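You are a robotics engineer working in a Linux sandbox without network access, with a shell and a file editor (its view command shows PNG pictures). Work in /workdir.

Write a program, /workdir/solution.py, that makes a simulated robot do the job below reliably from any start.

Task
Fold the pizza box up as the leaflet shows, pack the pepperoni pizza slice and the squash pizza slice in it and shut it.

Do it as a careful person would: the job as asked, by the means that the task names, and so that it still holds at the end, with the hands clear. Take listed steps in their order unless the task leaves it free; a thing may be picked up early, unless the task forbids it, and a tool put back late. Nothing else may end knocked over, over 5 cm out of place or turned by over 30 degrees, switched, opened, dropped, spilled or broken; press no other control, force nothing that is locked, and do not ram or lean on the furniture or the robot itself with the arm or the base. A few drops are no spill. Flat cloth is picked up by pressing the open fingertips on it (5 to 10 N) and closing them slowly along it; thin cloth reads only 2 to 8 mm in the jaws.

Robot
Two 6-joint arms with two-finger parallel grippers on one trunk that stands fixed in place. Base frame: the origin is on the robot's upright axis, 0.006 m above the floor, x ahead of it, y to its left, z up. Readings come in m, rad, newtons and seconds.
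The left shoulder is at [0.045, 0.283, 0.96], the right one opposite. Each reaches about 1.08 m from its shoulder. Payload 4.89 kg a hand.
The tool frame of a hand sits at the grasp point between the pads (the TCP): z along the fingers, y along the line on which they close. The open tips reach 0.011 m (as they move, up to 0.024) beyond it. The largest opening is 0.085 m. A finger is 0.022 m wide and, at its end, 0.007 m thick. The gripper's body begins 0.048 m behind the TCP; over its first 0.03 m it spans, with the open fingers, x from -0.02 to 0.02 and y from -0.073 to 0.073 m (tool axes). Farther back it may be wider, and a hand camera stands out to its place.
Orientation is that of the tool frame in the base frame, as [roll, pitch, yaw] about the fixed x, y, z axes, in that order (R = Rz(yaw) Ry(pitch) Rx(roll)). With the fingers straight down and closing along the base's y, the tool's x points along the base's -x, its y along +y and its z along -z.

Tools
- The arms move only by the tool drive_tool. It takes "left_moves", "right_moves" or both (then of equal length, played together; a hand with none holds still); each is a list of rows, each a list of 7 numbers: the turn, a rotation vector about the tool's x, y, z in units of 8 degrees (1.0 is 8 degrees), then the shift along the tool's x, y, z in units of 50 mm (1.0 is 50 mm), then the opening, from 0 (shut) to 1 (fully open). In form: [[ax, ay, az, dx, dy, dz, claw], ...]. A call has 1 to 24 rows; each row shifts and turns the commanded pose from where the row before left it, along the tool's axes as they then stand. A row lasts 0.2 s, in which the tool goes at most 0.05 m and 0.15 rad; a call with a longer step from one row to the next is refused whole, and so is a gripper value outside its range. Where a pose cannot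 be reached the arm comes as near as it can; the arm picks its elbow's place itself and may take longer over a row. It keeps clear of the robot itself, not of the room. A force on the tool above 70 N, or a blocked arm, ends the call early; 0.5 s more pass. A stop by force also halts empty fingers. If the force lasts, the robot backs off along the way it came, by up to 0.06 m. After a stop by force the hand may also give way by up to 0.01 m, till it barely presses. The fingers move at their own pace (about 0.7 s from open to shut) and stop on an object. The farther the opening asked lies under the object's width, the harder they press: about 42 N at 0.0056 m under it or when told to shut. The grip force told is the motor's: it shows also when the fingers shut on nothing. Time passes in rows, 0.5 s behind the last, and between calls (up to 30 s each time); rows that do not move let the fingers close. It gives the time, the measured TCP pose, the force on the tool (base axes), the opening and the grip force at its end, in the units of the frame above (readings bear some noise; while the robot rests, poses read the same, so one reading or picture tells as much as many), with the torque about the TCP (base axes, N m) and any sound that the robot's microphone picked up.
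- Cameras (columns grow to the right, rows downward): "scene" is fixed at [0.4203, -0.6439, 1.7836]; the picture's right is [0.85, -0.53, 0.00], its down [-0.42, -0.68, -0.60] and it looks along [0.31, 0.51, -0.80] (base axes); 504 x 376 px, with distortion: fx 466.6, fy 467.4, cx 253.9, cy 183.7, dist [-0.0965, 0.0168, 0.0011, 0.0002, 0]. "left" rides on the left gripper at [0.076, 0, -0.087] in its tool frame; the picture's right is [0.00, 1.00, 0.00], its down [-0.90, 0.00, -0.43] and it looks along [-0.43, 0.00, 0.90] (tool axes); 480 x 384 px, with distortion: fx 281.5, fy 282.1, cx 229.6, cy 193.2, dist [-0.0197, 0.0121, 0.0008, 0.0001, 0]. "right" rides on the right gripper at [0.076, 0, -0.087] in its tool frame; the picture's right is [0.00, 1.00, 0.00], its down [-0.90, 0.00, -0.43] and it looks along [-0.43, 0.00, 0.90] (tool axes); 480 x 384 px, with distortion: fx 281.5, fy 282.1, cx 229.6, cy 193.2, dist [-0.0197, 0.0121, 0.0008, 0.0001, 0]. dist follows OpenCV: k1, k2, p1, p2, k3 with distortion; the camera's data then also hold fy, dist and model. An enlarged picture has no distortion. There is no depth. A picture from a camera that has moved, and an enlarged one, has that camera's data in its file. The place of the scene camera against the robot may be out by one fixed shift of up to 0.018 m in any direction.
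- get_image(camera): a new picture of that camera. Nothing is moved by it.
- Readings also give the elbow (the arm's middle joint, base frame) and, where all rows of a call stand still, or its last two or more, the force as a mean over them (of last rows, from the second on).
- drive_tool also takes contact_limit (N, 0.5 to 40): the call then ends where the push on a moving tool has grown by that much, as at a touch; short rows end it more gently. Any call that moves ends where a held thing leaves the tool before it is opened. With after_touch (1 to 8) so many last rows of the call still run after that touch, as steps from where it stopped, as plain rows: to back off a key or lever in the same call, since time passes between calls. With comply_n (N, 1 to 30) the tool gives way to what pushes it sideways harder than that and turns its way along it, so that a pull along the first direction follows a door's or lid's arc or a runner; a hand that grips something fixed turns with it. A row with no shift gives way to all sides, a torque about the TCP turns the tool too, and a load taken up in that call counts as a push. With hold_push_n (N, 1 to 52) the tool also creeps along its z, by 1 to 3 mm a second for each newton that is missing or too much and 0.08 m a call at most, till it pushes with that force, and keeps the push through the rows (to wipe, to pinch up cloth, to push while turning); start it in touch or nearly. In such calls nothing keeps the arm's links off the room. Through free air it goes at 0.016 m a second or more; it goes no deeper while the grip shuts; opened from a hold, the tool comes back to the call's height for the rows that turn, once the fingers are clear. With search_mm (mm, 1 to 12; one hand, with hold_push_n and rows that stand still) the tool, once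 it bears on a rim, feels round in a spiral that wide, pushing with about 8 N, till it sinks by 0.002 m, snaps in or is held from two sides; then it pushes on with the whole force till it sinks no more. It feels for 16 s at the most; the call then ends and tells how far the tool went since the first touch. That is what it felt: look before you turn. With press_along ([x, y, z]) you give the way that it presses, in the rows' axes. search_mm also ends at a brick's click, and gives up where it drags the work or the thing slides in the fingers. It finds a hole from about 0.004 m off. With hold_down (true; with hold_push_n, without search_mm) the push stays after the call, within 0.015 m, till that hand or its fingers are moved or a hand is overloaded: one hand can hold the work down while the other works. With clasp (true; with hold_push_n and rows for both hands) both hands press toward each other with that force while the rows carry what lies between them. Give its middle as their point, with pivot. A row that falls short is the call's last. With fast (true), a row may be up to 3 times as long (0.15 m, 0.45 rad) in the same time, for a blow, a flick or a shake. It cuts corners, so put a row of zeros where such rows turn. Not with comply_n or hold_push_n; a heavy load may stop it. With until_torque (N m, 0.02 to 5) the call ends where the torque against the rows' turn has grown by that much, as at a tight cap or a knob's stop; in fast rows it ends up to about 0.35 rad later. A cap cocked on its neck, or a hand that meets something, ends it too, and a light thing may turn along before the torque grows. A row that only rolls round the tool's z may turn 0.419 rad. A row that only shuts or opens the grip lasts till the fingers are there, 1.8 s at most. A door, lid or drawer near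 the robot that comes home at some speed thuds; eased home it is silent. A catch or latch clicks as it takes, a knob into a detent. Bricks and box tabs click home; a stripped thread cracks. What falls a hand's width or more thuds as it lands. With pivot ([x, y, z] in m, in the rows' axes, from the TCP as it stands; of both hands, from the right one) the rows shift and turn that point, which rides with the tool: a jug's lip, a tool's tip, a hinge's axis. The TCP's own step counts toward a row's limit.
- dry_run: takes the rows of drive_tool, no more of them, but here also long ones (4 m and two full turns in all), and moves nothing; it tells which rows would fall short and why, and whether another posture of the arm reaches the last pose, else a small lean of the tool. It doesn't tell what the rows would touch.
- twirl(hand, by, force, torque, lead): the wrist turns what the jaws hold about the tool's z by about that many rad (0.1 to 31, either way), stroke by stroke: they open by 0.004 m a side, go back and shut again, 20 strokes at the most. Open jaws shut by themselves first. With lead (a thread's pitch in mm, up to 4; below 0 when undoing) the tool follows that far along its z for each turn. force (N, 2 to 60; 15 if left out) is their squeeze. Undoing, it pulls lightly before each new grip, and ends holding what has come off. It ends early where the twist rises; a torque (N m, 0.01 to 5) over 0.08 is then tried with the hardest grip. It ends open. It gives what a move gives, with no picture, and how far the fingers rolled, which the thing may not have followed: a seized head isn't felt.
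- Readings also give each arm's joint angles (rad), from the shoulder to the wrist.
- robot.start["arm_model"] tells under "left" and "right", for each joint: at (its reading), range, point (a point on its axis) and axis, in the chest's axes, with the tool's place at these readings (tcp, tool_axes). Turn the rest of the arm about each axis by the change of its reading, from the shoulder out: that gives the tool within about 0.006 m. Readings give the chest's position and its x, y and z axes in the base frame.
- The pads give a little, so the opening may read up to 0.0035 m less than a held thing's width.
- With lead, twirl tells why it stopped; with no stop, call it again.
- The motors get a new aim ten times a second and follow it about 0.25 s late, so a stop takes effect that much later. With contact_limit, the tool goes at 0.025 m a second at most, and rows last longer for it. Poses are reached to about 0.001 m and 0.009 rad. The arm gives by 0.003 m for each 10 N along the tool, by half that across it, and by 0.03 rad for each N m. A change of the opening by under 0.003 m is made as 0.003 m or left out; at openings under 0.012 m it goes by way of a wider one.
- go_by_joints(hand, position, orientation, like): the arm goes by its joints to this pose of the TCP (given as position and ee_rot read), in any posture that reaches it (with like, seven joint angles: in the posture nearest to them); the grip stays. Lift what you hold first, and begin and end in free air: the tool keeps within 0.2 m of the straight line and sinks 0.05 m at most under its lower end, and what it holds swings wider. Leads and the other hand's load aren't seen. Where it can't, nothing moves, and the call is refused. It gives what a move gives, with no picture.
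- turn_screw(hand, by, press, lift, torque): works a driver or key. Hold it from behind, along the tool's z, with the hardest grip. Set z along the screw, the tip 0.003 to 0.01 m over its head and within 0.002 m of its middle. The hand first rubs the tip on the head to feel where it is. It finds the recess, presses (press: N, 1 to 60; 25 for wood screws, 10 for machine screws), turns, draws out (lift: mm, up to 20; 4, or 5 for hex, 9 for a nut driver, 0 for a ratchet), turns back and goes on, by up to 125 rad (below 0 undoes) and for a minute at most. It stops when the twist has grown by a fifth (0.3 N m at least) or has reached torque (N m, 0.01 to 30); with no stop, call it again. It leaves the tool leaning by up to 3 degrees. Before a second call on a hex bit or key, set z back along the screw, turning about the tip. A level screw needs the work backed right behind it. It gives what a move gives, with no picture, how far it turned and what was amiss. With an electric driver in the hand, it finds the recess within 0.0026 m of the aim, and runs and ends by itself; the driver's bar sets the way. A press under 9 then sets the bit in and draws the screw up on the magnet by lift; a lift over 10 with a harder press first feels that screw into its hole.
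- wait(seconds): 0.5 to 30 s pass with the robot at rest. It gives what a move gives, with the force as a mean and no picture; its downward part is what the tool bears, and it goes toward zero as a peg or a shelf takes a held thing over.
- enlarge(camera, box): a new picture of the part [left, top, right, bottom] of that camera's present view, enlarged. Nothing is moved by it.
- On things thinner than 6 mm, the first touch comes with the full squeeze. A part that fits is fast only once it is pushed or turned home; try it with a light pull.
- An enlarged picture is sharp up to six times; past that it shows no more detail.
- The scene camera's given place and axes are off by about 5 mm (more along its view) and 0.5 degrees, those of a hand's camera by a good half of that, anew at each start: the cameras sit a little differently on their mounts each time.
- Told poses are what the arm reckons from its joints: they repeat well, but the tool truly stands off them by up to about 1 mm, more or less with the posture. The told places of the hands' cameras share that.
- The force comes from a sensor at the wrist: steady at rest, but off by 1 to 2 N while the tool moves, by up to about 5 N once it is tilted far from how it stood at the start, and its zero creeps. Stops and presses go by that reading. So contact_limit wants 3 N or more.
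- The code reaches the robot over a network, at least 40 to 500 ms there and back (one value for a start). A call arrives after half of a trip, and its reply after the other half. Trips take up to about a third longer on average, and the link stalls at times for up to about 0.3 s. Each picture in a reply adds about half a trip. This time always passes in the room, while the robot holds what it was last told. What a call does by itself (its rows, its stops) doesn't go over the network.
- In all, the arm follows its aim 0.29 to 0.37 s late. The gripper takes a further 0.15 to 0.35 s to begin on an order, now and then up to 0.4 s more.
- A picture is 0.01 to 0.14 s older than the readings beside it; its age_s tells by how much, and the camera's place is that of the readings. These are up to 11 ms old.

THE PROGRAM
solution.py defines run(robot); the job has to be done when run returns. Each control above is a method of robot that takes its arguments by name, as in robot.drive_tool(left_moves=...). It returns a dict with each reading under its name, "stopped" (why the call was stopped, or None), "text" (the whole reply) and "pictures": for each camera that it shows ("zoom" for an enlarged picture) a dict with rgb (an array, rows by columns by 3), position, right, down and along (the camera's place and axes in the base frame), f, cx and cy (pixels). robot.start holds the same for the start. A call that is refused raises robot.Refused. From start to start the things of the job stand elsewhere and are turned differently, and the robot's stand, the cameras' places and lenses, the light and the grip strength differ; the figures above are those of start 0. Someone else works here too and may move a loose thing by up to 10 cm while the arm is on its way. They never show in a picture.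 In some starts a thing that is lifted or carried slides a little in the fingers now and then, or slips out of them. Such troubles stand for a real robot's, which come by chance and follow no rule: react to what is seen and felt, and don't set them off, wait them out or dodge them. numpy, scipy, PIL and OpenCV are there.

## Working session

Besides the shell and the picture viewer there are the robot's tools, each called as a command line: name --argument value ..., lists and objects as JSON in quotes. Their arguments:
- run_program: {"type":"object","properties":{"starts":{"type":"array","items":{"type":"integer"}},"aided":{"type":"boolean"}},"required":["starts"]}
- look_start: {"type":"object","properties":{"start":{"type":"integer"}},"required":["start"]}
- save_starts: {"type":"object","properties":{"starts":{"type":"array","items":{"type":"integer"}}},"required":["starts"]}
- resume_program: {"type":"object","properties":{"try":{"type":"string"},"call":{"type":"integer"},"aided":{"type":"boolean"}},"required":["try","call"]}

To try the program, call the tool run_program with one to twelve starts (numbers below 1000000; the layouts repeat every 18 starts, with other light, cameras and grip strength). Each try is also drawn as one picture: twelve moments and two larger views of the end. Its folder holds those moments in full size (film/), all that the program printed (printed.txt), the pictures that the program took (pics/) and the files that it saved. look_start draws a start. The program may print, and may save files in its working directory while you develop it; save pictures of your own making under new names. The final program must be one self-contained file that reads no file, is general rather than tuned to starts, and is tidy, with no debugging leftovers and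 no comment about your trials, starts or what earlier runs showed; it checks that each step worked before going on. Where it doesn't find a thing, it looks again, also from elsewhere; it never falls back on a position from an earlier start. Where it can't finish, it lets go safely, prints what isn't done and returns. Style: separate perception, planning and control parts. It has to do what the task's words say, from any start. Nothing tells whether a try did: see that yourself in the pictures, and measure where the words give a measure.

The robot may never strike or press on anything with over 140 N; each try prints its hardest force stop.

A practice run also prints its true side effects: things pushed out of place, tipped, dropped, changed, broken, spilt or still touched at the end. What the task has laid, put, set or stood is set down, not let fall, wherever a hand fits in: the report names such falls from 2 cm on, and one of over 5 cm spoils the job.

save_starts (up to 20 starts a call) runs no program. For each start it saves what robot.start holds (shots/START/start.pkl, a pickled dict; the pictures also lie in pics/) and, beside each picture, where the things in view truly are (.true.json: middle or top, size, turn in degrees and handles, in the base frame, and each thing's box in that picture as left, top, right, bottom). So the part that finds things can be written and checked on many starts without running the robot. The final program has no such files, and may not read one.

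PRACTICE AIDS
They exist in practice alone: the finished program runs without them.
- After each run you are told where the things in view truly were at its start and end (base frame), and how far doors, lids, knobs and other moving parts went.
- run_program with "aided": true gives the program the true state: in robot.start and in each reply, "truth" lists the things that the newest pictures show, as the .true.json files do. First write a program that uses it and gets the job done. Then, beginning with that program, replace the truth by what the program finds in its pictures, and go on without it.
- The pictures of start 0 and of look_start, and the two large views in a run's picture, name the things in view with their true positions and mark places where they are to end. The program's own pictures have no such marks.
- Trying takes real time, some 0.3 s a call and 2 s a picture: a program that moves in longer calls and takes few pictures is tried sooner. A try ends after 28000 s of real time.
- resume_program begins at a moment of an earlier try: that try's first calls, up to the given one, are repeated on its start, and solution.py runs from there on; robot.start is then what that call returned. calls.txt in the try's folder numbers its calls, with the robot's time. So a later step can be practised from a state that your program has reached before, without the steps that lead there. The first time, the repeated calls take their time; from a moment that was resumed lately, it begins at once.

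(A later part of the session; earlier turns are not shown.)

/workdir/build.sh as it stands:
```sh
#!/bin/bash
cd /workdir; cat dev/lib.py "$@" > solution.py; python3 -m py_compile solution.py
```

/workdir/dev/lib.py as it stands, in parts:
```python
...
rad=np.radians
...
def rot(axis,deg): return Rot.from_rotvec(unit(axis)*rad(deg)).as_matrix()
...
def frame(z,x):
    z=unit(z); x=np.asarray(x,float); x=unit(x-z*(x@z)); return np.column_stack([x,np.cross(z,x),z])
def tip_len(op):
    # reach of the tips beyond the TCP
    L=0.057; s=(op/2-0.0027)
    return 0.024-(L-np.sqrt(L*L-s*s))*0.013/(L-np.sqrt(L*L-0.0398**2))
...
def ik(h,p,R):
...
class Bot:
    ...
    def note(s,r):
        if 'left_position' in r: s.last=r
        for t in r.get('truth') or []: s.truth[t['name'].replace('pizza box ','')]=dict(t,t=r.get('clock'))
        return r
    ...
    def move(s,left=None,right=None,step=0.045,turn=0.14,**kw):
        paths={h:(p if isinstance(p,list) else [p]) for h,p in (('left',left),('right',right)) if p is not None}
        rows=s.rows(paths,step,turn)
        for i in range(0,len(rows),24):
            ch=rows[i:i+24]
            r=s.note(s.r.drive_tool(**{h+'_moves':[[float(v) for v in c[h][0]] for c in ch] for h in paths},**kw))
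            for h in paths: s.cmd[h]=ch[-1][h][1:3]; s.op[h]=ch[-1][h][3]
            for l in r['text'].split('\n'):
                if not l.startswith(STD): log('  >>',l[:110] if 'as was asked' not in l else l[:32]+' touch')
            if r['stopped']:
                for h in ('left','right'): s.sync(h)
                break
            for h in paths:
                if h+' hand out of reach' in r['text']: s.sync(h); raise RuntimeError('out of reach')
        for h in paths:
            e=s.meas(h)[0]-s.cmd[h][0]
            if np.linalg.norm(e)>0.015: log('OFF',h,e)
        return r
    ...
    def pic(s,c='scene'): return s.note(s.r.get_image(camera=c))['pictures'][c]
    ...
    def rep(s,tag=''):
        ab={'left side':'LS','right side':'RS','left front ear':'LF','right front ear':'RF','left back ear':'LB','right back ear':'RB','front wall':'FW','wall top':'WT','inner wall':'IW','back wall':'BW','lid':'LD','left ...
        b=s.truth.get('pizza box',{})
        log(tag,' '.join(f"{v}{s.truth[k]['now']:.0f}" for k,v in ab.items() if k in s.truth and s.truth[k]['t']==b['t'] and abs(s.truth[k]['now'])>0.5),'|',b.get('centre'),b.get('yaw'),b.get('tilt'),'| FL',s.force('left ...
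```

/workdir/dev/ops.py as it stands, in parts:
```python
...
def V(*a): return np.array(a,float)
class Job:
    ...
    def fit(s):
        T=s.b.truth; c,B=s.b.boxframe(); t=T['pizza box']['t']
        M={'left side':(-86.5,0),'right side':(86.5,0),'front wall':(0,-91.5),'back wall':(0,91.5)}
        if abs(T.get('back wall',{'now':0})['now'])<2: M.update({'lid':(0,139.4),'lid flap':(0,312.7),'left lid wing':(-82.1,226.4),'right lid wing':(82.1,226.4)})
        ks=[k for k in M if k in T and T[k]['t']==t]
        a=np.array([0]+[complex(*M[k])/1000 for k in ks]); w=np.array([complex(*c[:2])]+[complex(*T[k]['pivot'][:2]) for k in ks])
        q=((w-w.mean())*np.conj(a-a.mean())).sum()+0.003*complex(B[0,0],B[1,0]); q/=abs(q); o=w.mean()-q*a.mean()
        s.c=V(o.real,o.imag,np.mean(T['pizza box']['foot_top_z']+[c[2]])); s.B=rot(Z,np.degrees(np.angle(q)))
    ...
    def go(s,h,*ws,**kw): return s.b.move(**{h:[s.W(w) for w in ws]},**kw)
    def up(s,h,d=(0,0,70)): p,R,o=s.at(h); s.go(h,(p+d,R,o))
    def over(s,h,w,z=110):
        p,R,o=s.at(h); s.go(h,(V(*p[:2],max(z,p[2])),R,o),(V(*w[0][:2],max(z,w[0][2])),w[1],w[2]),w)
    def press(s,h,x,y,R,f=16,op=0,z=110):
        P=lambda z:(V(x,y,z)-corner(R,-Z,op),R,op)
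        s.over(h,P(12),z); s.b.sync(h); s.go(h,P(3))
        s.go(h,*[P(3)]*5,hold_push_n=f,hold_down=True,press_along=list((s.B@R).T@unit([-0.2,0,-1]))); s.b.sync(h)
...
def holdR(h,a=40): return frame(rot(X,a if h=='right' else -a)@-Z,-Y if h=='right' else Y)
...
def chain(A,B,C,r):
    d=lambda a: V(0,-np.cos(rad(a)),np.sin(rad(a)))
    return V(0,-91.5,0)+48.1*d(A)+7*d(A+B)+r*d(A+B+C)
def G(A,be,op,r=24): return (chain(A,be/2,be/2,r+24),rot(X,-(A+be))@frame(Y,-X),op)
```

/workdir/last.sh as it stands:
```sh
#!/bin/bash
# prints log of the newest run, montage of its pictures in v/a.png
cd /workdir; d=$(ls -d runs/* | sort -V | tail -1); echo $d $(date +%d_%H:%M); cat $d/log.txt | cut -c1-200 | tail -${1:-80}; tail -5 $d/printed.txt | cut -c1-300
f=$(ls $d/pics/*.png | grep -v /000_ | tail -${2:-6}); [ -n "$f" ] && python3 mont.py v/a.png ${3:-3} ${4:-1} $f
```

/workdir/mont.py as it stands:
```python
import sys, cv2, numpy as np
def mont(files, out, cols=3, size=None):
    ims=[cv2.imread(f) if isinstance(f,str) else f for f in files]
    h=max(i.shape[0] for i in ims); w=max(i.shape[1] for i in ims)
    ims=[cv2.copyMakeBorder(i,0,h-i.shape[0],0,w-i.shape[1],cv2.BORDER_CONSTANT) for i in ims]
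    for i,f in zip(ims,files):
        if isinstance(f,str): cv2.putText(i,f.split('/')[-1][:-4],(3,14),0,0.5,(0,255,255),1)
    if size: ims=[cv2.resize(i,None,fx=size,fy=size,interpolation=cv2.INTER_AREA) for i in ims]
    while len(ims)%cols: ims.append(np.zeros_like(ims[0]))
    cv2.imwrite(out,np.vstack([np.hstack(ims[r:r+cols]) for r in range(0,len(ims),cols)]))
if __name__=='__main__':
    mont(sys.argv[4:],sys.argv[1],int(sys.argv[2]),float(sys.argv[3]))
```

```bash
cd /workdir && ./last.sh 40 6 3 0.7
```

```text
runs/016_start8 03_22:41
grip LS69 RS75 LF74 RF74 LB88 RB89 FW43 WT1 IW1 | [0.663, -0.066, 0.736] 2.0 0 | FL [ 1.  -0.1 -0.3] FR [-0.1 -1.3  0.4]
be (35, 30) LS69 RS75 LF74 RF74 LB88 RB89 FW38 WT12 IW14 | [0.664, -0.067, 0.736] 2.0 0 | FL [ 1.  -0.1 -0.2] FR [ 1.  -1.2  2.4]
be (20, 70) LS69 RS75 LF74 RF74 LB88 RB89 FW24 WT14 IW51 | [0.664, -0.065, 0.736] 2.0 0 | FL [ 0.9  0.  -0.3] FR [ 0.8 -2.4  4. ]
be (5, 110) LS69 RS75 LF74 RF74 LB88 RB89 FW10 WT11 IW94 | [0.663, -0.063, 0.736] 2.0 0 | FL [ 1.  -0.2 -0.2] FR [ 0.8 -1.   3.2]
be (0, 130) LS69 RS75 LF74 RF74 LB88 RB89 FW6 WT10 IW114 | [0.664, -0.063, 0.736] 2.0 0 | FL [ 0.5  0.  -0.1] FR [-0.8 -2.3  2.6]
be (0, 145) LS69 RS75 LF75 RF75 LB88 RB89 FW6 WT10 IW130 | [0.664, -0.062, 0.736] 2.0 0 | FL [ 0.4 -0.1 -0.9] FR [ 0.1 -1.4  3.4]
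be (0, 155) LS69 RS75 LF79 RF79 LB88 RB89 FW8 WT8 IW138 | [0.664, -0.06, 0.736] 2.0 0 | FL [0.6 0.3 0.2] FR [-0.4 -6.5 14.7]
back LS69 RS75 LF74 RF74 LB88 RB89 FW30 WT2 IW80 BW1 | [0.662, -0.06, 0.738] 2.0 1 | FL [-0.2  0.4  0.2] FR [ 0.1 -0.4 -0.9]
open LS69 RS75 LF74 RF74 LB88 RB89 FW30 WT1 IW75 | [0.662, -0.06, 0.736] 2.0 0 | FL [-0.1  0.4  0.1] FR [-0.1 -0.7 -0.9]
out LS69 RS75 LF74 RF74 LB88 RB89 FW30 WT1 IW75 RW1 | [0.662, -0.06, 0.736] 2.0 0 | FL [-0.2  0.5 -0.1] FR [ 0.  -0.1 -0.7]
```

View /workdir/v/a.png

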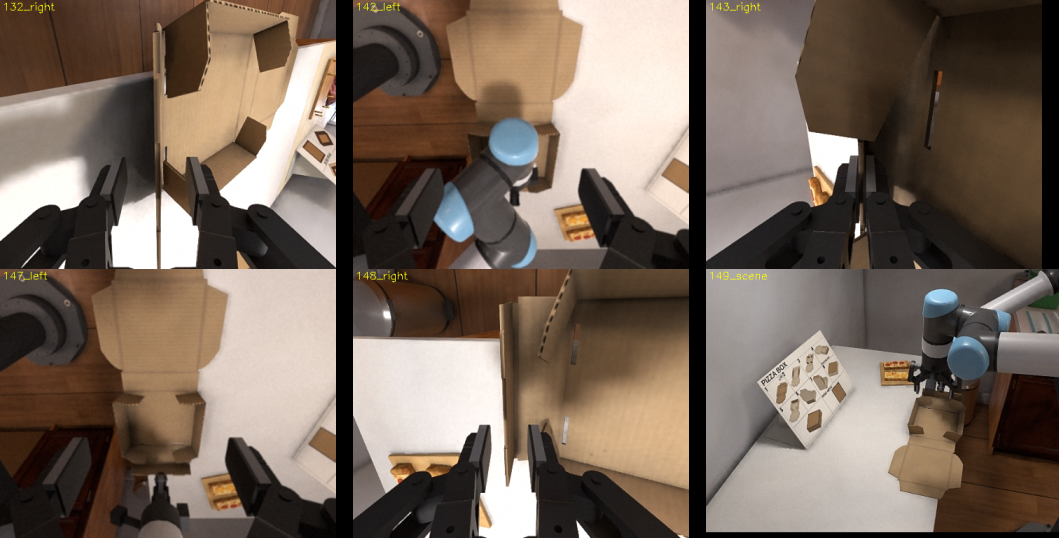

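```bash
cd /workdir
cat > dev/e6.py <<'EOF'
def run(robot):
    j=Job(robot); b=j.b
    j.up('right',(-50,0,0)); j.press('left',0,10,holdR('left'),18,z=25)
    j.over('right',G(44,2,30,70),z=140); j.fit(); j.go('right',G(44,2,30,-5)); j.go('right',G(44,2,0,-5)); b.rep('grip')
    def D(A,B,op,r=-5): return (chain(A,B,0,r+24),rot(X,-(A+B))@frame(Y,-X),op)
    for aa in (((40,15),(35,30)),((28,50),(20,70)),((15,88),)):
        j.go('right',*[D(*a,0) for a in aa]); b.rep(f'be {aa[-1]}')
    j.go('right',*[D(*a,0) for a in ((25,72),(35,56),(44,42))]); b.rep('back')
    j.go('right',D(44,42,20)); b.rep('open'); j.go('right',D(44,42,20,65)); b.rep('out'); b.pic('right')
    R=frame(-Z,-X); op=36
    def P(y,z,op=op): return (V(0,y-op/2,z+1000*tip_len(op/1000)),R,op)     # inner corner of finger A
    def F(A,B,gap=0):
        a=rad(A+B); n=V(0,-np.sin(a),-np.cos(a)); q=chain(A,B,0,31)+n*(1.5+gap+max(3.5*abs(n[1]),-9*n[1]-6*n[2]))
        return P(q[1]-3.5,q[2])
    j.over('right',F(44,42,12),z=120)
    for aa in (((44,42),(55,50),(66,58)),((77,66),),((88,75),),((88,86),),((88,97),)):
        j.go('right',*[F(*a) for a in aa],step=0.01); b.rep(f'push {aa[-1]}')
    b.pic('right')
    for z in (40,35,30,25,20):
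        j.go('right',P(-58,z),step=0.005); b.rep(f'down {z}')
    b.pic('right')
    for o in (28,20,14,10,7):
        j.go('right',P(-93.5+o,19,o),P(-93.5+o,19,o)); b.rep(f'close {o} {b.last["right_opening"]} {b.last["right_grasp_force"]}')
    b.pic('right')
    j.go('right',P(-88+15,19,30)); b.rep('open'); j.up('right'); b.rep('up')
    b.pic('left'); b.pic('right')
EOF
./build.sh dev/ops.py dev/e6.py
```

```text
(no output)
```

resume_program --try "014_start8" --call 97 --aided true

```text
start 8: the program ran to its end; ended at 237 s after 37 calls; force stops 0; side effects: pizza box is still touched; pizza box inner is still touched; picture: runs/017_start8/film.png
truly, at the start (base frame, m): pizza box middle [0.808, -0.02, 0.736], turned -6.0 degrees; pepperoni pizza slice middle [0.927, -0.413, 0.754], turned 24.0 degrees; pizza box inside top [0.808, -0.019, 0.737], turned -6.0 degrees; squash pizza slice middle [0.893, -0.319, 0.754], turned 17.0 degrees; pizza box left back ear middle [0.712, 0.107, 0.736], turned to 0.0 degrees (shut 90.0, open 0.0); pizza box left side middle [0.698, -0.008, 0.736], turned to 0.0 degrees (shut 90.0, open 0.0); pizza box left lid wing middle [0.734, 0.219, 0.736], turned to 0.0 degrees (shut 90.0, open 0.0); pizza box left front ear middle [0.685, -0.125, 0.736], turned to -0.0 degrees (shut 90.0, open 0.0); pizza box back wall middle [0.821, 0.095, 0.736], turned to -0.0 degrees (shut 90.0, open 0.0); pizza box lid middle [0.834, 0.204, 0.736], turned to 0.0 degrees (shut 90.0, open 0.0); pizza box front wall middle [0.795, -0.135, 0.736], turned to -0.0 degrees (shut 90.0, open 0.0); pizza box inner wall middle [0.789, -0.189, 0.736], turned to 0.0 degrees (shut 90.0, open 0.0); pizza box wall top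 middle [0.792, -0.163, 0.736], turned to -0.0 degrees (shut 90.0, open 0.0)
truly, at the end (base frame, m): pizza box middle [0.661, -0.029, 0.736], turned 1.0 degrees; pepperoni pizza slice middle [0.927, -0.413, 0.754], turned 24.0 degrees; pizza box inside top [0.661, -0.027, 0.737], turned 1.0 degrees; squash pizza slice middle [0.893, -0.319, 0.754], turned 17.0 degrees; pizza box inner wall middle [0.663, -0.138, 0.803], turned to 1.5 degrees (shut 90.0, open 0.0); pizza box wall top middle [0.663, -0.148, 0.778], turned to 56.1 degrees (shut 90.0, open 0.0); pizza box front wall middle [0.663, -0.135, 0.755], turned to 53.6 degrees (shut 90.0, open 0.0); pizza box right side middle [0.751, -0.027, 0.76], turned to 80.3 degrees (shut 90.0, open 0.0); pizza box right front ear middle [0.725, -0.121, 0.764], turned to 80.4 degrees (shut 90.0, open 0.0); pizza box left side middle [0.567, -0.031, 0.759], turned to 73.3 degrees (shut 90.0, open 0.0); pizza box left front ear middle [0.596, -0.126, 0.767], turned to 75.7 degrees (shut 90.0, open 0.0); pizza box right back ear middle [0.723, 0.061, 0.764], turned to 88.8 degrees (shut 90.0, open 0.0); pizza box back wall middle [0.658, 0.087, 0.736], turned to 0.0 degrees (shut 90.0, open 0.0); pizza box lid middle [0.656, 0.197, 0.736], turned to -0.0 degrees (shut 90.0, open 0.0); pizza box right lid wing middle [0.756, 0.203, 0.736], turned to 1.3 degrees (shut 90.0, open 0.0); pizza box left lid wing middle [0.555, 0.198, 0.736], turned to 0.0 degrees (shut 90.0, open 0.0)
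truly, parts that move: pizza box left back ear turns from 90 (shut) to 0 (open) degrees: 0 at the start, 0 to 0 on the way, 0 at the end; pizza box left side turns from 90 (shut) to 0 (open) degrees: 0 at the start, 0 to 91.6 on the way, 73.3 at the end; pizza box left lid wing turns from 90 (shut) to 0 (open) degrees: 0 at the start, 0 to 0 on the way, 0 at the end; pizza box left front ear turns from 90 (shut) to 0 (open) degrees: -0 at the start, -0 to 123.7 on the way, 75.7 at the end; pizza box back wall turns from 90 (shut) to 0 (open) degrees: -0 at the start, -0 to -0 on the way, 0 at the end; pizza box lid turns from 90 (shut) to 0 (open) degrees: 0 at the start, 0 to 0 on the way, -0 at the end; pizza box front wall turns from 90 (shut) to 0 (open) degrees: -0 at the start, -0 to 93.7 on the way, 53.6 at the end; pizza box inner wall turns from 90 (shut) to 0 (open) degrees: 0 at the start, 0 to 10.9 on the way, 1.5 at the end
```

```bash
cd /workdir && ./last.sh 40 6 3 0.7
```

```text
runs/017_start8 03_22:45
grip LS69 RS75 LF74 RF74 RB89 FW44 WT1 IW1 RW1 | [0.661, -0.029, 0.736] 1.0 0 | FL [ 2.1  0.8 18.1] FR [ 1.  -0.3  0.9]
be (35, 30) LS69 RS75 LF74 RF74 RB89 FW36 WT19 IW9 RW1 | [0.661, -0.029, 0.736] 1.0 0 | FL [ 2.4 -0.3 18.2] FR [-0.1  2.8  1.5]
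be (20, 70) LS69 RS75 LF74 RF74 RB89 FW22 WT58 IW10 RW1 | [0.661, -0.029, 0.736] 1.0 0 | FL [ 2.6 -1.5 18. ] FR [-0.6 -0.6  4.3]
be (15, 88) LS69 RS75 LF74 RF74 RB89 FW18 WT76 IW9 RW1 | [0.661, -0.029, 0.736] 1.0 0 | FL [ 1.3 -2.7 18.1] FR [-3.8 -4.3  6.9]
back LS69 RS75 LF74 RF74 RB89 FW44 WT41 IW2 RW1 | [0.661, -0.029, 0.736] 1.0 0 | FL [ 3.6 -1.4 17.8] FR [-1.4 -2.7  2. ]
open LS69 RS75 LF74 RF74 RB89 FW44 WT38 IW2 RW1 | [0.661, -0.029, 0.736] 1.0 0 | FL [ 3.4 -1.9 17.8] FR [-0.1 -0.7 -0.3]
out LS69 RS75 LF74 RF74 RB89 FW44 WT38 IW2 RW1 | [0.661, -0.029, 0.736] 1.0 0 | FL [ 3.7 -1.6 17.8] FR [ 0.1  0.  -0.4]
push (66, 58) LS69 RS74 LF82 RF84 RB89 FW73 WT46 IW2 RW1 | [0.661, -0.029, 0.736] 1.0 0 | FL [ 3.4 -1.8 17.9] FR [ 0.2 -1.3 -0.9]
push (77, 66) LS69 RS75 LF99 RF95 RB89 FW85 WT50 IW4 RW1 | [0.661, -0.029, 0.736] 1.0 0 | FL [ 3.3 -2.3 18. ] FR [ 0.6 -2.1  2.2]
push (88, 75) LS74 RS79 LF118 RF111 RB89 FW94 WT58 IW6 RW1 | [0.661, -0.029, 0.736] 1.0 0 | FL [ 3.2 -1.9 17.8] FR [ 0.6 -1.4  4.7]
push (88, 86) LS78 RS82 LF121 RF113 RB89 FW93 WT65 IW9 RW1 | [0.661, -0.029, 0.736] 1.0 0 | FL [ 3.5 -1.9 17.7] FR [-1.3  1.7  8.5]
push (88, 97) LS84 RS85 LF120 RF110 RB89 FW89 WT76 IW10 RW1 | [0.661, -0.029, 0.736] 1.0 0 | FL [ 3.6 -1.6 17.9] FR [-0.7  1.1 10.7]
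down 40 LS88 RS88 LF123 RF110 RB89 FW91 WT81 IW11 RW1 | [0.661, -0.029, 0.736] 1.0 0 | FL [ 3.9 -2.1 17.4] FR [-3.   0.7 18.2]
down 35 LS92 RS90 LF124 RF111 RB89 FW91 WT84 IW11 RW1 | [0.661, -0.029, 0.736] 1.0 0 | FL [ 4.1 -2.1 17.3] FR [-2.7  2.7 18.4]
down 30 LS92 RS90 LF122 RF109 RB89 FW90 WT85 IW11 RW1 | [0.661, -0.029, 0.736] 1.0 0 | FL [ 4.  -2.2 17.4] FR [-3.9  4.4 21.3]
down 25 LS91 RS90 LF117 RF103 RB89 FW89 WT88 IW7 RW1 | [0.661, -0.029, 0.736] 1.0 0 | FL [ 3.4 -2.  17.8] FR [ 0.8 -1.3  9.9]
down 20 LS90 RS89 LF115 RF101 RB89 FW88 WT89 IW7 RW1 | [0.661, -0.029, 0.736] 1.0 0 | FL [ 3.2 -1.7 17.8] FR [ 1.5 -0.9  5.6]
close 28 0.052 2.4 LS88 RS88 LF110 RF96 RB89 FW84 WT89 IW7 RW1 | [0.661, -0.029, 0.736] 1.0 0 | FL [ 3.2 -1.7 17.9] FR [ 0.2 -0.1  5.6]
close 20 0.0524 2.3 LS88 RS89 LF103 RF89 RB89 FW78 WT92 IW8 RW1 | [0.661, -0.029, 0.736] 1.0 0 | FL [ 2.9 -1.7 18.1] FR [-0.6  0.1  3.7]
close 14 0.052 2.8 LS88 RS89 LF100 RF88 RB89 FW76 WT93 IW8 RW1 | [0.661, -0.029, 0.736] 1.0 0 | FL [ 3. -2. 18.] FR [-1.   1.1  4.2]
close 10 0.052 2.7 LS88 RS89 LF96 RF88 RB89 FW73 WT93 IW8 RW1 | [0.661, -0.029, 0.736] 1.0 0 | FL [ 3.2 -2.  17.9] FR [0.6 0.3 4.3]
close 7 0.0524 2.4 LS88 RS89 LF94 RF88 RB89 FW71 WT94 IW8 RW1 | [0.661, -0.029, 0.736] 1.0 0 | FL [ 2.9 -1.7 18. ] FR [0.8 0.5 4.5]
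open LS88 RS89 LF96 RF90 RB89 FW73 WT94 IW8 RW1 | [0.661, -0.029, 0.736] 1.0 0 | FL [ 2.9 -1.7 17.9] FR [-0.4 -1.7  6.1]
  >> stopped in row 2 (right hand): the held thing left the tool; the commanded pose is now the measured one
up LS73 RS80 LF76 RF81 RB89 FW54 WT56 IW2 RW1 | [0.661, -0.029, 0.736] 1.0 0 | FL [ 2.3 -1.3 18.6] FR [ 0.3 -0.4 -0.9]
```

View /workdir/v/a.png

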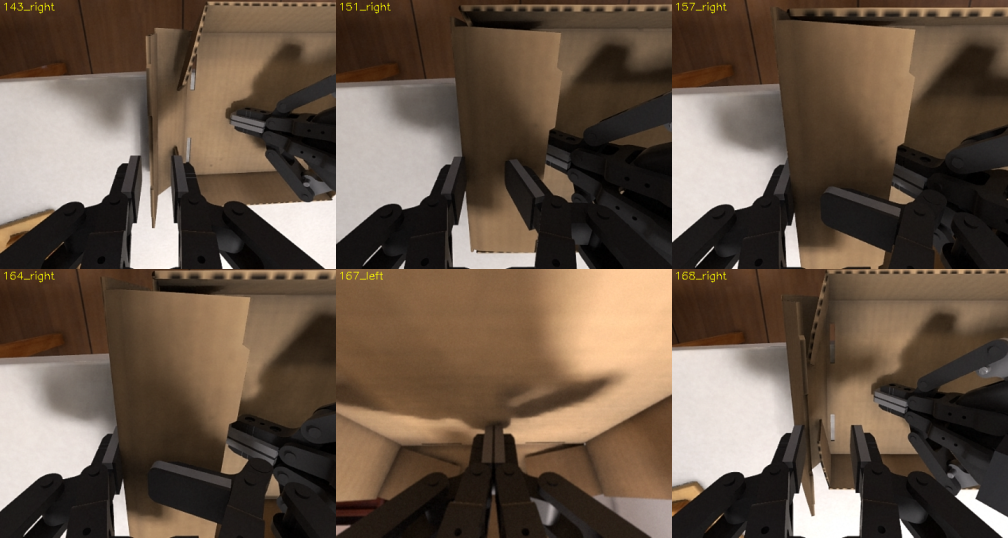

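```bash
cd /workdir
grep -n get_image runs/017_start8/calls.txt | tail -7 | tr '\n' ';'
cat > dev/e7.py <<'EOF'
def run(robot):
    j=Job(robot); b=j.b
    def P(y,z,op=48,a=25):
        R=rot(X,a)@frame(-Z,-X); return (V(0,y,z)-R@V(0,op/2,1000*tip_len(op/1000)),R,op)     # inner corner of finger A
    def F(A,B,gap=0):
        a=rad(A+B); n=V(0,-np.sin(a),-np.cos(a))
        q=chain(A,B,0,41)-6*rot(X,25)@Y if A+B<155 else chain(A,B,0,35)
        q=q+n*(1.5+gap); return P(q[1],q[2])
    j.over('right',F(44,40,12),z=120)
    for aa in (((44,40),(60,43),(73,49)),((77,60),),((78,75),),((78,90),),((78,102),)):
        j.go('right',*[F(*a) for a in aa],step=0.01); b.rep(f'push {aa[-1]}')
    b.pic('right')
    for y,z in ((-58.5,44),(-59,39),(-60,34),(-62,29)):
        j.go('right',P(y,z),step=0.005); b.rep(f'down {z}')
    b.pic('right')
    for y,z,o,a in ((-62,27,42,12),(-63,25,35,5),(-66,22,28,0),(-73,18,20,0),(-79,16,14,0),(-83,14,10,0),(-86,14,4,0)):
        j.go('right',P(y,z,o,a),P(y,z,o,a)); b.rep(f'close {o} {b.last["right_opening"]} {b.last["right_grasp_force"]}')
    b.pic('right')
    j.go('right',P(-88+15,14,30,0)); b.rep('open'); j.up('right'); b.rep('up')
    b.pic('left'); b.pic('right')
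EOF
./build.sh dev/ops.py dev/e7.py
```

```text
97:97 183.0 s get_image;111:111 207.4 s get_image;118:118 218.4 s get_image;124:124 226.5 s get_image;130:130 233.6 s get_image;133:133 236.4 s get_image;134:134 236.9 s get_image;
```

resume_program --try "017_start8" --call 111 --aided true

```text
start 8: the program ran to its end; ended at 246 s after 24 calls; force stops 0; side effects: pizza box is still touched; pizza box inner is still touched; picture: runs/018_start8/film.png
truly, at the start (base frame, m): pizza box middle [0.808, -0.02, 0.736], turned -6.0 degrees; pepperoni pizza slice middle [0.927, -0.413, 0.754], turned 24.0 degrees; pizza box inside top [0.808, -0.019, 0.737], turned -6.0 degrees; squash pizza slice middle [0.893, -0.319, 0.754], turned 17.0 degrees; pizza box left back ear middle [0.712, 0.107, 0.736], turned to 0.0 degrees (shut 90.0, open 0.0); pizza box left side middle [0.698, -0.008, 0.736], turned to 0.0 degrees (shut 90.0, open 0.0); pizza box left lid wing middle [0.734, 0.219, 0.736], turned to 0.0 degrees (shut 90.0, open 0.0); pizza box left front ear middle [0.685, -0.125, 0.736], turned to -0.0 degrees (shut 90.0, open 0.0); pizza box back wall middle [0.821, 0.095, 0.736], turned to -0.0 degrees (shut 90.0, open 0.0); pizza box lid middle [0.834, 0.204, 0.736], turned to 0.0 degrees (shut 90.0, open 0.0); pizza box front wall middle [0.795, -0.135, 0.736], turned to -0.0 degrees (shut 90.0, open 0.0); pizza box inner wall middle [0.789, -0.189, 0.736], turned to 0.0 degrees (shut 90.0, open 0.0); pizza box wall top middle [0.792, -0.163, 0.736], turned to -0.0 degrees (shut 90.0, open 0.0)
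truly, at the end (base frame, m): pizza box middle [0.661, -0.029, 0.736], turned 1.0 degrees; pepperoni pizza slice middle [0.927, -0.413, 0.754], turned 24.0 degrees; pizza box inside top [0.661, -0.027, 0.737], turned 1.0 degrees; squash pizza slice middle [0.893, -0.319, 0.754], turned 17.0 degrees; pizza box inner wall middle [0.663, -0.138, 0.801], turned to 12.7 degrees (shut 90.0, open 0.0); pizza box wall top middle [0.664, -0.15, 0.777], turned to 53.2 degrees (shut 90.0, open 0.0); pizza box front wall middle [0.663, -0.136, 0.755], turned to 51.5 degrees (shut 90.0, open 0.0); pizza box right side middle [0.751, -0.027, 0.76], turned to 80.2 degrees (shut 90.0, open 0.0); pizza box right front ear middle [0.725, -0.121, 0.764], turned to 79.7 degrees (shut 90.0, open 0.0); pizza box left side middle [0.567, -0.031, 0.759], turned to 73.3 degrees (shut 90.0, open 0.0); pizza box left front ear middle [0.597, -0.126, 0.767], turned to 74.7 degrees (shut 90.0, open 0.0); pizza box right back ear middle [0.723, 0.061, 0.764], turned to 88.8 degrees (shut 90.0, open 0.0); pizza box back wall middle [0.658, 0.087, 0.736], turned to 0.0 degrees (shut 90.0, open 0.0); pizza box lid middle [0.656, 0.197, 0.736], turned to -0.0 degrees (shut 90.0, open 0.0); pizza box right lid wing middle [0.757, 0.203, 0.736], turned to 1.3 degrees (shut 90.0, open 0.0); pizza box left lid wing middle [0.555, 0.198, 0.736], turned to 0.0 degrees (shut 90.0, open 0.0)
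truly, parts that move: pizza box left back ear turns from 90 (shut) to 0 (open) degrees: 0 at the start, 0 to 88.1 on the way, 88 at the end; pizza box left side turns from 90 (shut) to 0 (open) degrees: 0 at the start, 0 to 92.1 on the way, 73.3 at the end; pizza box left lid wing turns from 90 (shut) to 0 (open) degrees: 0 at the start, 0 to 0 on the way, 0 at the end; pizza box left front ear turns from 90 (shut) to 0 (open) degrees: -0 at the start, -0 to 119.1 on the way, 74.7 at the end; pizza box back wall turns from 90 (shut) to 0 (open) degrees: -0 at the start, -0 to -0 on the way, 0 at the end; pizza box lid turns from 90 (shut) to 0 (open) degrees: 0 at the start, 0 to 0 on the way, -0 at the end; pizza box front wall turns from 90 (shut) to 0 (open) degrees: -0 at the start, -0 to 85.1 on the way, 51.5 at the end; pizza box inner wall turns from 90 (shut) to 0 (open) degrees: 0 at the start, 0 to 31.3 on the way, 12.7 at the end
```

```bash
cd /workdir && ./last.sh 40 6 3 0.7
```

```text
runs/018_start8 03_22:49
push (73, 49) LS69 RS75 LF83 RF84 RB89 FW74 WT48 IW3 RW1 | [0.661, -0.029, 0.736] 1.0 0 | FL [ 1.1 -2.5 18.3] FR [ 0.2 -1.6  0.2]
push (77, 60) LS69 RS75 LF93 RF89 RB89 FW79 WT55 IW5 RW1 | [0.661, -0.029, 0.736] 1.0 0 | FL [ 0.9 -2.3 18.1] FR [ 1.  -1.1  1.8]
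push (78, 75) LS71 RS76 LF104 RF98 RB89 FW82 WT63 IW8 RW1 | [0.661, -0.029, 0.736] 1.0 0 | FL [ 0.9 -2.7 18.2] FR [ 0.3 -1.3  4.5]
push (78, 90) LS77 RS81 LF113 RF104 RB89 FW85 WT70 IW11 RW1 | [0.661, -0.029, 0.736] 1.0 0 | FL [ 1.3 -2.8 18. ] FR [-1.   0.8  7.9]
push (78, 102) LS84 RS85 LF118 RF105 RB89 FW85 WT78 IW13 RW1 | [0.661, -0.029, 0.736] 1.0 0 | FL [ 1.  -2.7 17.2] FR [-0.9  2.3 10.1]
down 44 LS91 RS90 LF118 RF102 LB88 RB89 FW84 WT87 IW13 RW1 | [0.661, -0.029, 0.736] 1.0 0 | FL [ 1.1 -2.5 17.6] FR [-0.9  0.2  7.6]
down 39 LS92 RS90 LF119 RF103 LB88 RB89 FW85 WT88 IW13 RW1 | [0.661, -0.029, 0.736] 1.0 0 | FL [ 1.6 -2.6 17.4] FR [-3.7  1.6 15.6]
down 34 LS92 RS90 LF119 RF103 LB88 RB89 FW85 WT88 IW13 RW1 | [0.661, -0.029, 0.736] 1.0 0 | FL [ 2.1 -2.8 16.8] FR [-6.4  0.5 22.6]
down 29 LS92 RS90 LF118 RF103 LB88 RB89 FW85 WT88 IW14 RW1 | [0.661, -0.029, 0.736] 1.0 0 | FL [ 3.2 -2.8 16.2] FR [-7.7  3.7 30.4]
OFF right [0.0014 0.0024 0.0167]
close 42 0.0481 11.1 LS92 RS90 LF117 RF102 LB88 RB89 FW85 WT87 IW16 RW1 | [0.661, -0.029, 0.736] 1.0 0 | FL [ 5.  -2.4 17.9] FR [-7.3  0.7 35.3]
OFF right [0.0014 0.0049 0.0177]
close 35 0.046 18.0 LS92 RS90 LF116 RF101 LB88 RB89 FW85 WT84 IW20 RW1 | [0.661, -0.029, 0.736] 1.0 0 | FL [ 5.8 -3.5 17.4] FR [-11.2   4.9  38. ]
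close 28 0.0621 12.5 LS92 RS89 LF109 RF90 LB88 RB89 FW80 WT80 IW31 RW1 | [0.661, -0.029, 0.736] 1.0 0 | FL [ 4.4 -3.1 18.7] FR [-4.  10.8 18.4]
close 20 0.0559 5.4 LS90 RS89 LF100 RF89 LB88 RB89 FW77 WT84 IW26 RW1 | [0.661, -0.029, 0.736] 1.0 0 | FL [ 3.6 -2.5 17.2] FR [-0.5  1.4  7.4]
close 14 0.0564 3.8 LS90 RS89 LF96 RF89 LB88 RB89 FW74 WT85 IW25 RW1 | [0.661, -0.029, 0.736] 1.0 0 | FL [ 3.6 -1.9 17.4] FR [-0.8  0.9  5.8]
close 10 0.0575 3.1 LS90 RS89 LF93 RF88 LB88 RB89 FW72 WT86 IW24 RW1 | [0.661, -0.029, 0.736] 1.0 0 | FL [ 3.5 -1.8 17.3] FR [0.8 0.7 5.4]
close 4 0.0575 2.9 LS90 RS89 LF92 RF88 LB88 RB89 FW71 WT86 IW24 RW1 | [0.661, -0.029, 0.736] 1.0 0 | FL [ 3.2 -1.9 17.3] FR [0.7 0.1 5. ]
open LS90 RS89 LF92 RF88 RB89 FW71 WT86 IW24 RW1 | [0.661, -0.029, 0.736] 1.0 0 | FL [ 3.2 -1.9 17.4] FR [0.9 1.7 5.1]
  >> stopped in row 2 (right hand): the held thing left the tool; the commanded pose is now the measured one
up LS73 RS80 LF75 RF80 RB89 FW52 WT53 IW13 RW1 | [0.661, -0.029, 0.736] 1.0 0 | FL [ 2.4 -1.9 17.9] FR [-0.6 -0.5 -0.7]
```

View /workdir/v/a.png

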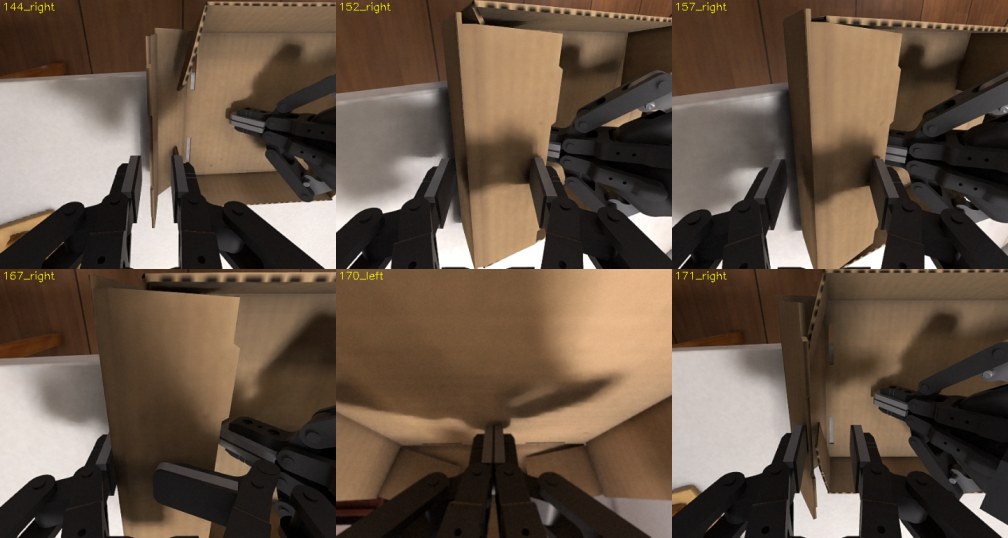

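```bash
cd /workdir
sed -n '97,111p' runs/017_start8/calls.txt | sed 's/drive_tool//' | tr '\n' ';'
cat >> dev/ops.py <<'EOF'
def D(A,B,C,op,r): return (chain(A,B,C,r+24),rot(X,-(A+B+C))@frame(Y,-X),op)
def JB(y,z,op,a):
    R=rot(X,a)@frame(-Z,-X); return (V(0,y,z)-R@V(0,-op/2,1000*tip_len(op/1000)),R,op)     # inner corner of outer finger
def hold(j,t): j.b.note(j.r.wait(seconds=t))
def hook(j,A0=44):
    b=j.b
    j.over('right',D(A0,1,1,30,70),z=140); j.fit(); j.go('right',D(A0,1,1,30,20)); j.go('right',D(A0,1,1,0,20)); b.rep('grip')
    j.go('right',*[D(*a,0,20) for a in ((40,8,10),(33,12,35),(25,12,60),(18,12,82))]); hold(j,3); b.rep('C')
    j.go('right',*[D(*a,0,20) for a in ((30,7,65),(42,2,48))]); j.go('right',D(42,2,48,22,20)); b.rep('open')
    j.go('right',D(42,2,48,22,-5)); j.go('right',D(38,22,32,0,-5),D(38,22,32,0,-5)); b.rep('deep')
    for aa in (((30,45,28),),((22,65,28),),((16,86,28),)):
        j.go('right',*[D(*a,0,-5) for a in aa]); b.rep(f'B {aa[-1]}')
    hold(j,3); b.rep('held'); b.pic('right')
    j.go('right',*[D(*a,0,-5) for a in ((28,70,26),(42,55,25))]); b.rep('back')
    j.go('right',D(42,55,25,30,-5)); b.rep('open'); j.go('right',D(42,50,35,30,65)); b.rep('out'); b.pic('right')
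def rollover(j):
    b=j.b
    j.over('right',JB(-140,35,62,45),z=140)
    for w in ((-120,35,62,45),(-105,35,62,45),(-96,35,62,45),(-95.5,31,52,32),(-95,24,47,27),(-94,19,43,23),(-93.5,14,35,20),(-93,13,22,12),(-93,13,14,4),(-93,13,10,0),(-90,13,4,0)):
        j.go('right',JB(*w),JB(*w),step=0.008); b.rep(f'{w} {b.last["right_opening"]} {b.last["right_grasp_force"]}')
        if w[2] in (52,35): b.pic('right')
    j.go('right',JB(-103,13,30,0)); b.rep('open'); j.up('right'); b.rep('up')
EOF
cat > dev/e7.py <<'EOF'
def run(robot):
    j=Job(robot); b=j.b
    hook(j); rollover(j); b.pic('left'); b.pic('right')
EOF
./build.sh dev/ops.py dev/e7.py
```

```text
97 183.0 s get_image;98 184.5 s ;99 186.2 s ;100 187.3 s ;101 189.2 s ;102 194.4 s ;103 196.0 s ;104 197.5 s ;105 199.2 s ;106 200.9 s ;107 202.3 s ;108 203.8 s ;109 205.8 s ;110 207.1 s ;111 207.4 s get_image;
```

resume_program --try "017_start8" --call 101 --aided true

```text
start 8: the program ran to its end; ended at 255 s after 36 calls; force stops 0; side effects: pizza box is still touched; pizza box inner is still touched; picture: runs/019_start8/film.png
truly, at the start (base frame, m): pizza box middle [0.808, -0.02, 0.736], turned -6.0 degrees; pepperoni pizza slice middle [0.927, -0.413, 0.754], turned 24.0 degrees; pizza box inside top [0.808, -0.019, 0.737], turned -6.0 degrees; squash pizza slice middle [0.893, -0.319, 0.754], turned 17.0 degrees; pizza box left back ear middle [0.712, 0.107, 0.736], turned to 0.0 degrees (shut 90.0, open 0.0); pizza box left side middle [0.698, -0.008, 0.736], turned to 0.0 degrees (shut 90.0, open 0.0); pizza box left lid wing middle [0.734, 0.219, 0.736], turned to 0.0 degrees (shut 90.0, open 0.0); pizza box left front ear middle [0.685, -0.125, 0.736],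 turned to -0.0 degrees (shut 90.0, open 0.0); pizza box back wall middle [0.821, 0.095, 0.736], turned to -0.0 degrees (shut 90.0, open 0.0); pizza box lid middle [0.834, 0.204, 0.736], turned to 0.0 degrees (shut 90.0, open 0.0); pizza box front wall middle [0.795, -0.135, 0.736], turned to -0.0 degrees (shut 90.0, open 0.0); pizza box inner wall middle [0.789, -0.189, 0.736], turned to 0.0 degrees (shut 90.0, open 0.0); pizza box wall top middle [0.792, -0.163, 0.736], turned to -0.0 degrees (shut 90.0, open 0.0)
truly, at the end (base frame, m): pizza box middle [0.659, -0.023, 0.736], turned 2.0 degrees; pepperoni pizza slice middle [0.927, -0.413, 0.754], turned 24.0 degrees; pizza box inside top [0.659, -0.021, 0.737], turned 2.0 degrees; squash pizza slice middle [0.893, -0.319, 0.754], turned 17.0 degrees; pizza box inner wall middle [0.662, -0.139, 0.799], turned to 40.6 degrees (shut 90.0, open 0.0); pizza box wall top middle [0.663, -0.148, 0.775], turned to 26.7 degrees (shut 90.0, open 0.0); pizza box front wall middle [0.662, -0.131, 0.754], turned to 47.8 degrees (shut 90.0, open 0.0); pizza box right front ear middle [0.727, -0.117, 0.766], turned to 74.6 degrees (shut 90.0, open 0.0); pizza box right side middle [0.752, -0.021, 0.759], turned to 75.2 degrees (shut 90.0, open 0.0); pizza box left front ear middle [0.595, -0.121, 0.767], turned to 74.2 degrees (shut 90.0, open 0.0); pizza box left side middle [0.565, -0.026, 0.759], turned to 71.9 degrees (shut 90.0, open 0.0); pizza box right back ear middle [0.723, 0.067, 0.766], turned to 88.6 degrees (shut 90.0, open 0.0); pizza box back wall middle [0.656, 0.093, 0.736], turned to 0.0 degrees (shut 90.0, open 0.0); pizza box lid middle [0.653, 0.203, 0.736], turned to -0.0 degrees (shut 90.0, open 0.0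); pizza box right lid wing middle [0.754, 0.209, 0.736], turned to 1.3 degrees (shut 90.0, open 0.0); pizza box left lid wing middle [0.552, 0.204, 0.736], turned to 0.0 degrees (shut 90.0, open 0.0)
truly, parts that move: pizza box left back ear turns from 90 (shut) to 0 (open) degrees: 0 at the start, 0 to 87.9 on the way, 87.9 at the end; pizza box left side turns from 90 (shut) to 0 (open) degrees: 0 at the start, 0 to 74.2 on the way, 71.9 at the end; pizza box left lid wing turns from 90 (shut) to 0 (open) degrees: 0 at the start, 0 to 0 on the way, 0 at the end; pizza box left front ear turns from 90 (shut) to 0 (open) degrees: -0 at the start, -0 to 87.1 on the way, 74.2 at the end; pizza box back wall turns from 90 (shut) to 0 (open) degrees: -0 at the start, -0 to 0.1 on the way, 0 at the end; pizza box lid turns from 90 (shut) to 0 (open) degrees: 0 at the start, 0 to 0 on the way, -0 at the end; pizza box front wall turns from 90 (shut) to 0 (open) degrees: -0 at the start, -0 to 72.1 on the way, 47.8 at the end; pizza box inner wall turns from 90 (shut) to 0 (open) degrees: 0 at the start, 0 to 83.1 on the way, 40.6 at the end
```

```bash
cd /workdir && ./last.sh 40 6 3 0.7 | sed 's/RB89 //;s/RW1 //;s/| FL.*FR/FR/'
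```

```text
runs/019_start8 03_22:53
grip LS69 RS75 LF74 RF74 FW43 WT1 IW1 | [0.661, -0.029, 0.736] 1.0 0 FR [-1.  -1.3  1.1]
C LS69 RS75 LF74 RF74 FW19 WT10 IW83 | [0.661, -0.029, 0.736] 1.0 0 FR [-2.3 -1.4  2.7]
open LS69 RS75 LF74 RF74 FW42 WT1 IW46 | [0.661, -0.029, 0.736] 1.0 0 FR [-0.5 -0.6 -0.4]
deep LS69 RS75 LF74 RF74 FW37 WT10 IW50 | [0.661, -0.029, 0.736] 1.0 0 FR [ 0.9 -0.8  1.8]
B (30, 45, 28) LS69 RS75 LF74 RF74 FW31 WT18 IW56 | [0.661, -0.029, 0.736] 1.0 0 FR [-0.3 -1.8  5.5]
B (22, 65, 28) LS69 RS75 LF74 RF74 FW23 WT38 IW58 | [0.661, -0.029, 0.736] 1.0 0 FR [-1.7 -3.6  5.9]
B (16, 86, 28) LS69 RS75 LF74 RF74 FW15 WT61 IW57 | [0.661, -0.029, 0.736] 1.0 0 FR [ 0.8 -5.1  6.4]
held LS69 RS75 LF74 RF74 FW12 WT42 IW73 | [0.659, -0.023, 0.736] 2.0 0 FR [ 1.2 12.  -0.3]
back LS69 RS75 LF74 RF74 FW33 WT35 IW55 | [0.659, -0.023, 0.736] 2.0 0 FR [-1.2  1.5 -0.2]
open LS69 RS75 LF74 RF74 FW33 WT30 IW46 | [0.659, -0.023, 0.736] 2.0 0 FR [-0.5 -0.9 -0.8]
OFF right [-0.0002 -0.0103 -0.0113]
out LS69 RS75 LF74 RF74 FW33 WT30 IW46 | [0.659, -0.023, 0.736] 2.0 0 FR [  2.8 -23.4 -22.2]
(-120, 35, 62, 45) 0.0628 0.4 LS69 RS75 LF74 RF74 FW45 WT30 IW46 | [0.659, -0.023, 0.736] 2.0 0 FR [-0.6 -2.3 -0.3]
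(-105, 35, 62, 45) 0.0628 1.3 LS69 RS74 LF76 RF79 FW60 WT30 IW46 | [0.659, -0.023, 0.736] 2.0 0 FR [-0.4 -3.7  0.5]
(-96, 35, 62, 45) 0.0633 1.7 LS69 RS74 LF82 RF84 FW72 WT30 IW45 | [0.659, -0.023, 0.736] 2.0 0 FR [ 0.3 -4.7  1.8]
(-95.5, 31, 52, 32) 0.0545 6.4 LS70 RS74 LF83 RF84 FW72 WT25 IW55 | [0.659, -0.023, 0.736] 2.0 0 FR [ 0.3 -4.8  6.4]
(-95, 24, 47, 27) 0.052 11.5 LS71 RS74 LF82 RF83 LB88 FW70 WT21 IW64 | [0.659, -0.023, 0.736] 2.0 0 FR [ 0.3 -1.9 14.4]
(-94, 19, 43, 23) 0.0504 16.2 LS72 RS74 LF81 RF82 LB88 FW68 WT23 IW65 | [0.659, -0.023, 0.736] 2.0 0 FR [-1.9 -2.3 18.7]
(-93.5, 14, 35, 20) 0.0508 17.8 LS74 RS74 LF80 RF80 LB88 FW62 WT24 IW72 | [0.659, -0.023, 0.736] 2.0 0 FR [-0.7 -4.6 14.7]
(-93, 13, 22, 12) 0.0453 12.8 LS73 RS74 LF79 RF80 LB88 FW62 WT27 IW63 | [0.659, -0.023, 0.736] 2.0 0 FR [-0.9 -8.1  9.2]
(-93, 13, 14, 4) 0.0453 9.6 LS73 RS74 LF84 RF82 LB88 FW66 WT27 IW66 | [0.659, -0.023, 0.736] 2.0 0 FR [ 0.3 -2.8  7.5]
(-93, 13, 10, 0) 0.0449 9.3 LS73 RS74 LF87 RF84 LB88 FW68 WT27 IW66 | [0.659, -0.023, 0.736] 2.0 0 FR [ 0.9 -0.5  6.7]
(-90, 13, 4, 0) 0.0449 10.0 LS74 RS75 LF86 RF83 LB88 FW67 WT27 IW68 | [0.659, -0.023, 0.736] 2.0 0 FR [ 1.1 -1.9  5.5]
open LS74 RS75 LF86 RF83 LB88 FW66 WT27 IW68 | [0.659, -0.023, 0.736] 2.0 0 FR [ 0.7 -2.8  8.6]
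  >> stopped in row 2 (right hand): the held thing left the tool; the commanded pose is now the measured one
up LS72 RS75 LF75 RF75 LB88 FW49 WT27 IW40 | [0.659, -0.023, 0.736] 2.0 0 FR [-0.3 -0.6 -0.6]
```

View /workdir/v/a.png

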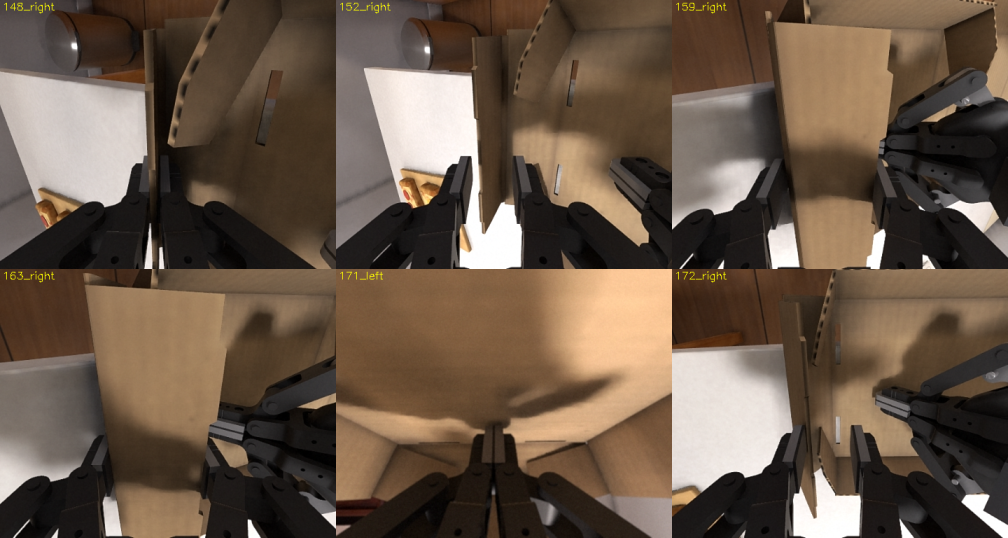

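```bash
cd /workdir
cat >> dev/ops.py <<'EOF'
def ball(q,R=frame(-Z,-X)): return (q-12.5*R[:,2],R,0)
def onplate(A,B,C,r=35,gap=0):
    a=rad(A+B+C); return chain(A,B,C,r)+V(0,-np.sin(a),-np.cos(a))*(14+gap)
def droop(d,r): return V(0,-86.7,46.5)+r*V(0,np.cos(rad(d)),-np.sin(rad(d)))+15.5*V(0,np.sin(rad(d)),np.cos(rad(d)))
def pushover(j,drag=10,A0=44,B0=40):
    b=j.b; h='right'
    j.over(h,ball(onplate(A0,B0,0,35,12)),z=130)
    j.go(h,*[ball(onplate(*a)) for a in ((A0,B0,0),(60,B0+4,2),(73,B0+10,4),(78,B0+22,7))],step=0.01); b.rep('78')
    j.go(h,*[ball(onplate(*a)) for a in ((80,78,10),(82,88,12,35,-5))],step=0.006); b.rep('flat')
    if drag: j.go(h,ball(onplate(82,88,12,35,-5)-drag*Y),step=0.004); b.rep('drag')
    for d,r in ((20,26),(30,27),(40,28),(50,29),(60,31),(70,33),(80,34),(90,35),(96,35),(102,35)):
        j.go(h,*[ball(droop(d,r))]*2,step=0.004); b.rep(f'droop {d}')
        if d in (50,90): b.pic(h)
    hold(j,3); b.rep('held')
    j.go(h,*[ball(droop(d,35)) for d in (80,60,30,0,-40)],step=0.01); j.up(h,(0,0,30)); b.rep('free'); b.pic(h)
EOF
cat > dev/e7.py <<'EOF'
def run(robot):
    j=Job(robot); b=j.b
    pushover(j); b.pic('left')
EOF
./build.sh dev/ops.py dev/e7.py
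cat > l2.sh <<'EOF'
#!/bin/bash
cd /workdir; ./last.sh ${1:-50} ${2:-6} ${3:-3} ${4:-0.7} | sed 's/RW1 //;s/| FL.*FR/FR/'
EOF
chmod +x l2.sh
```

```text
(no output)
```

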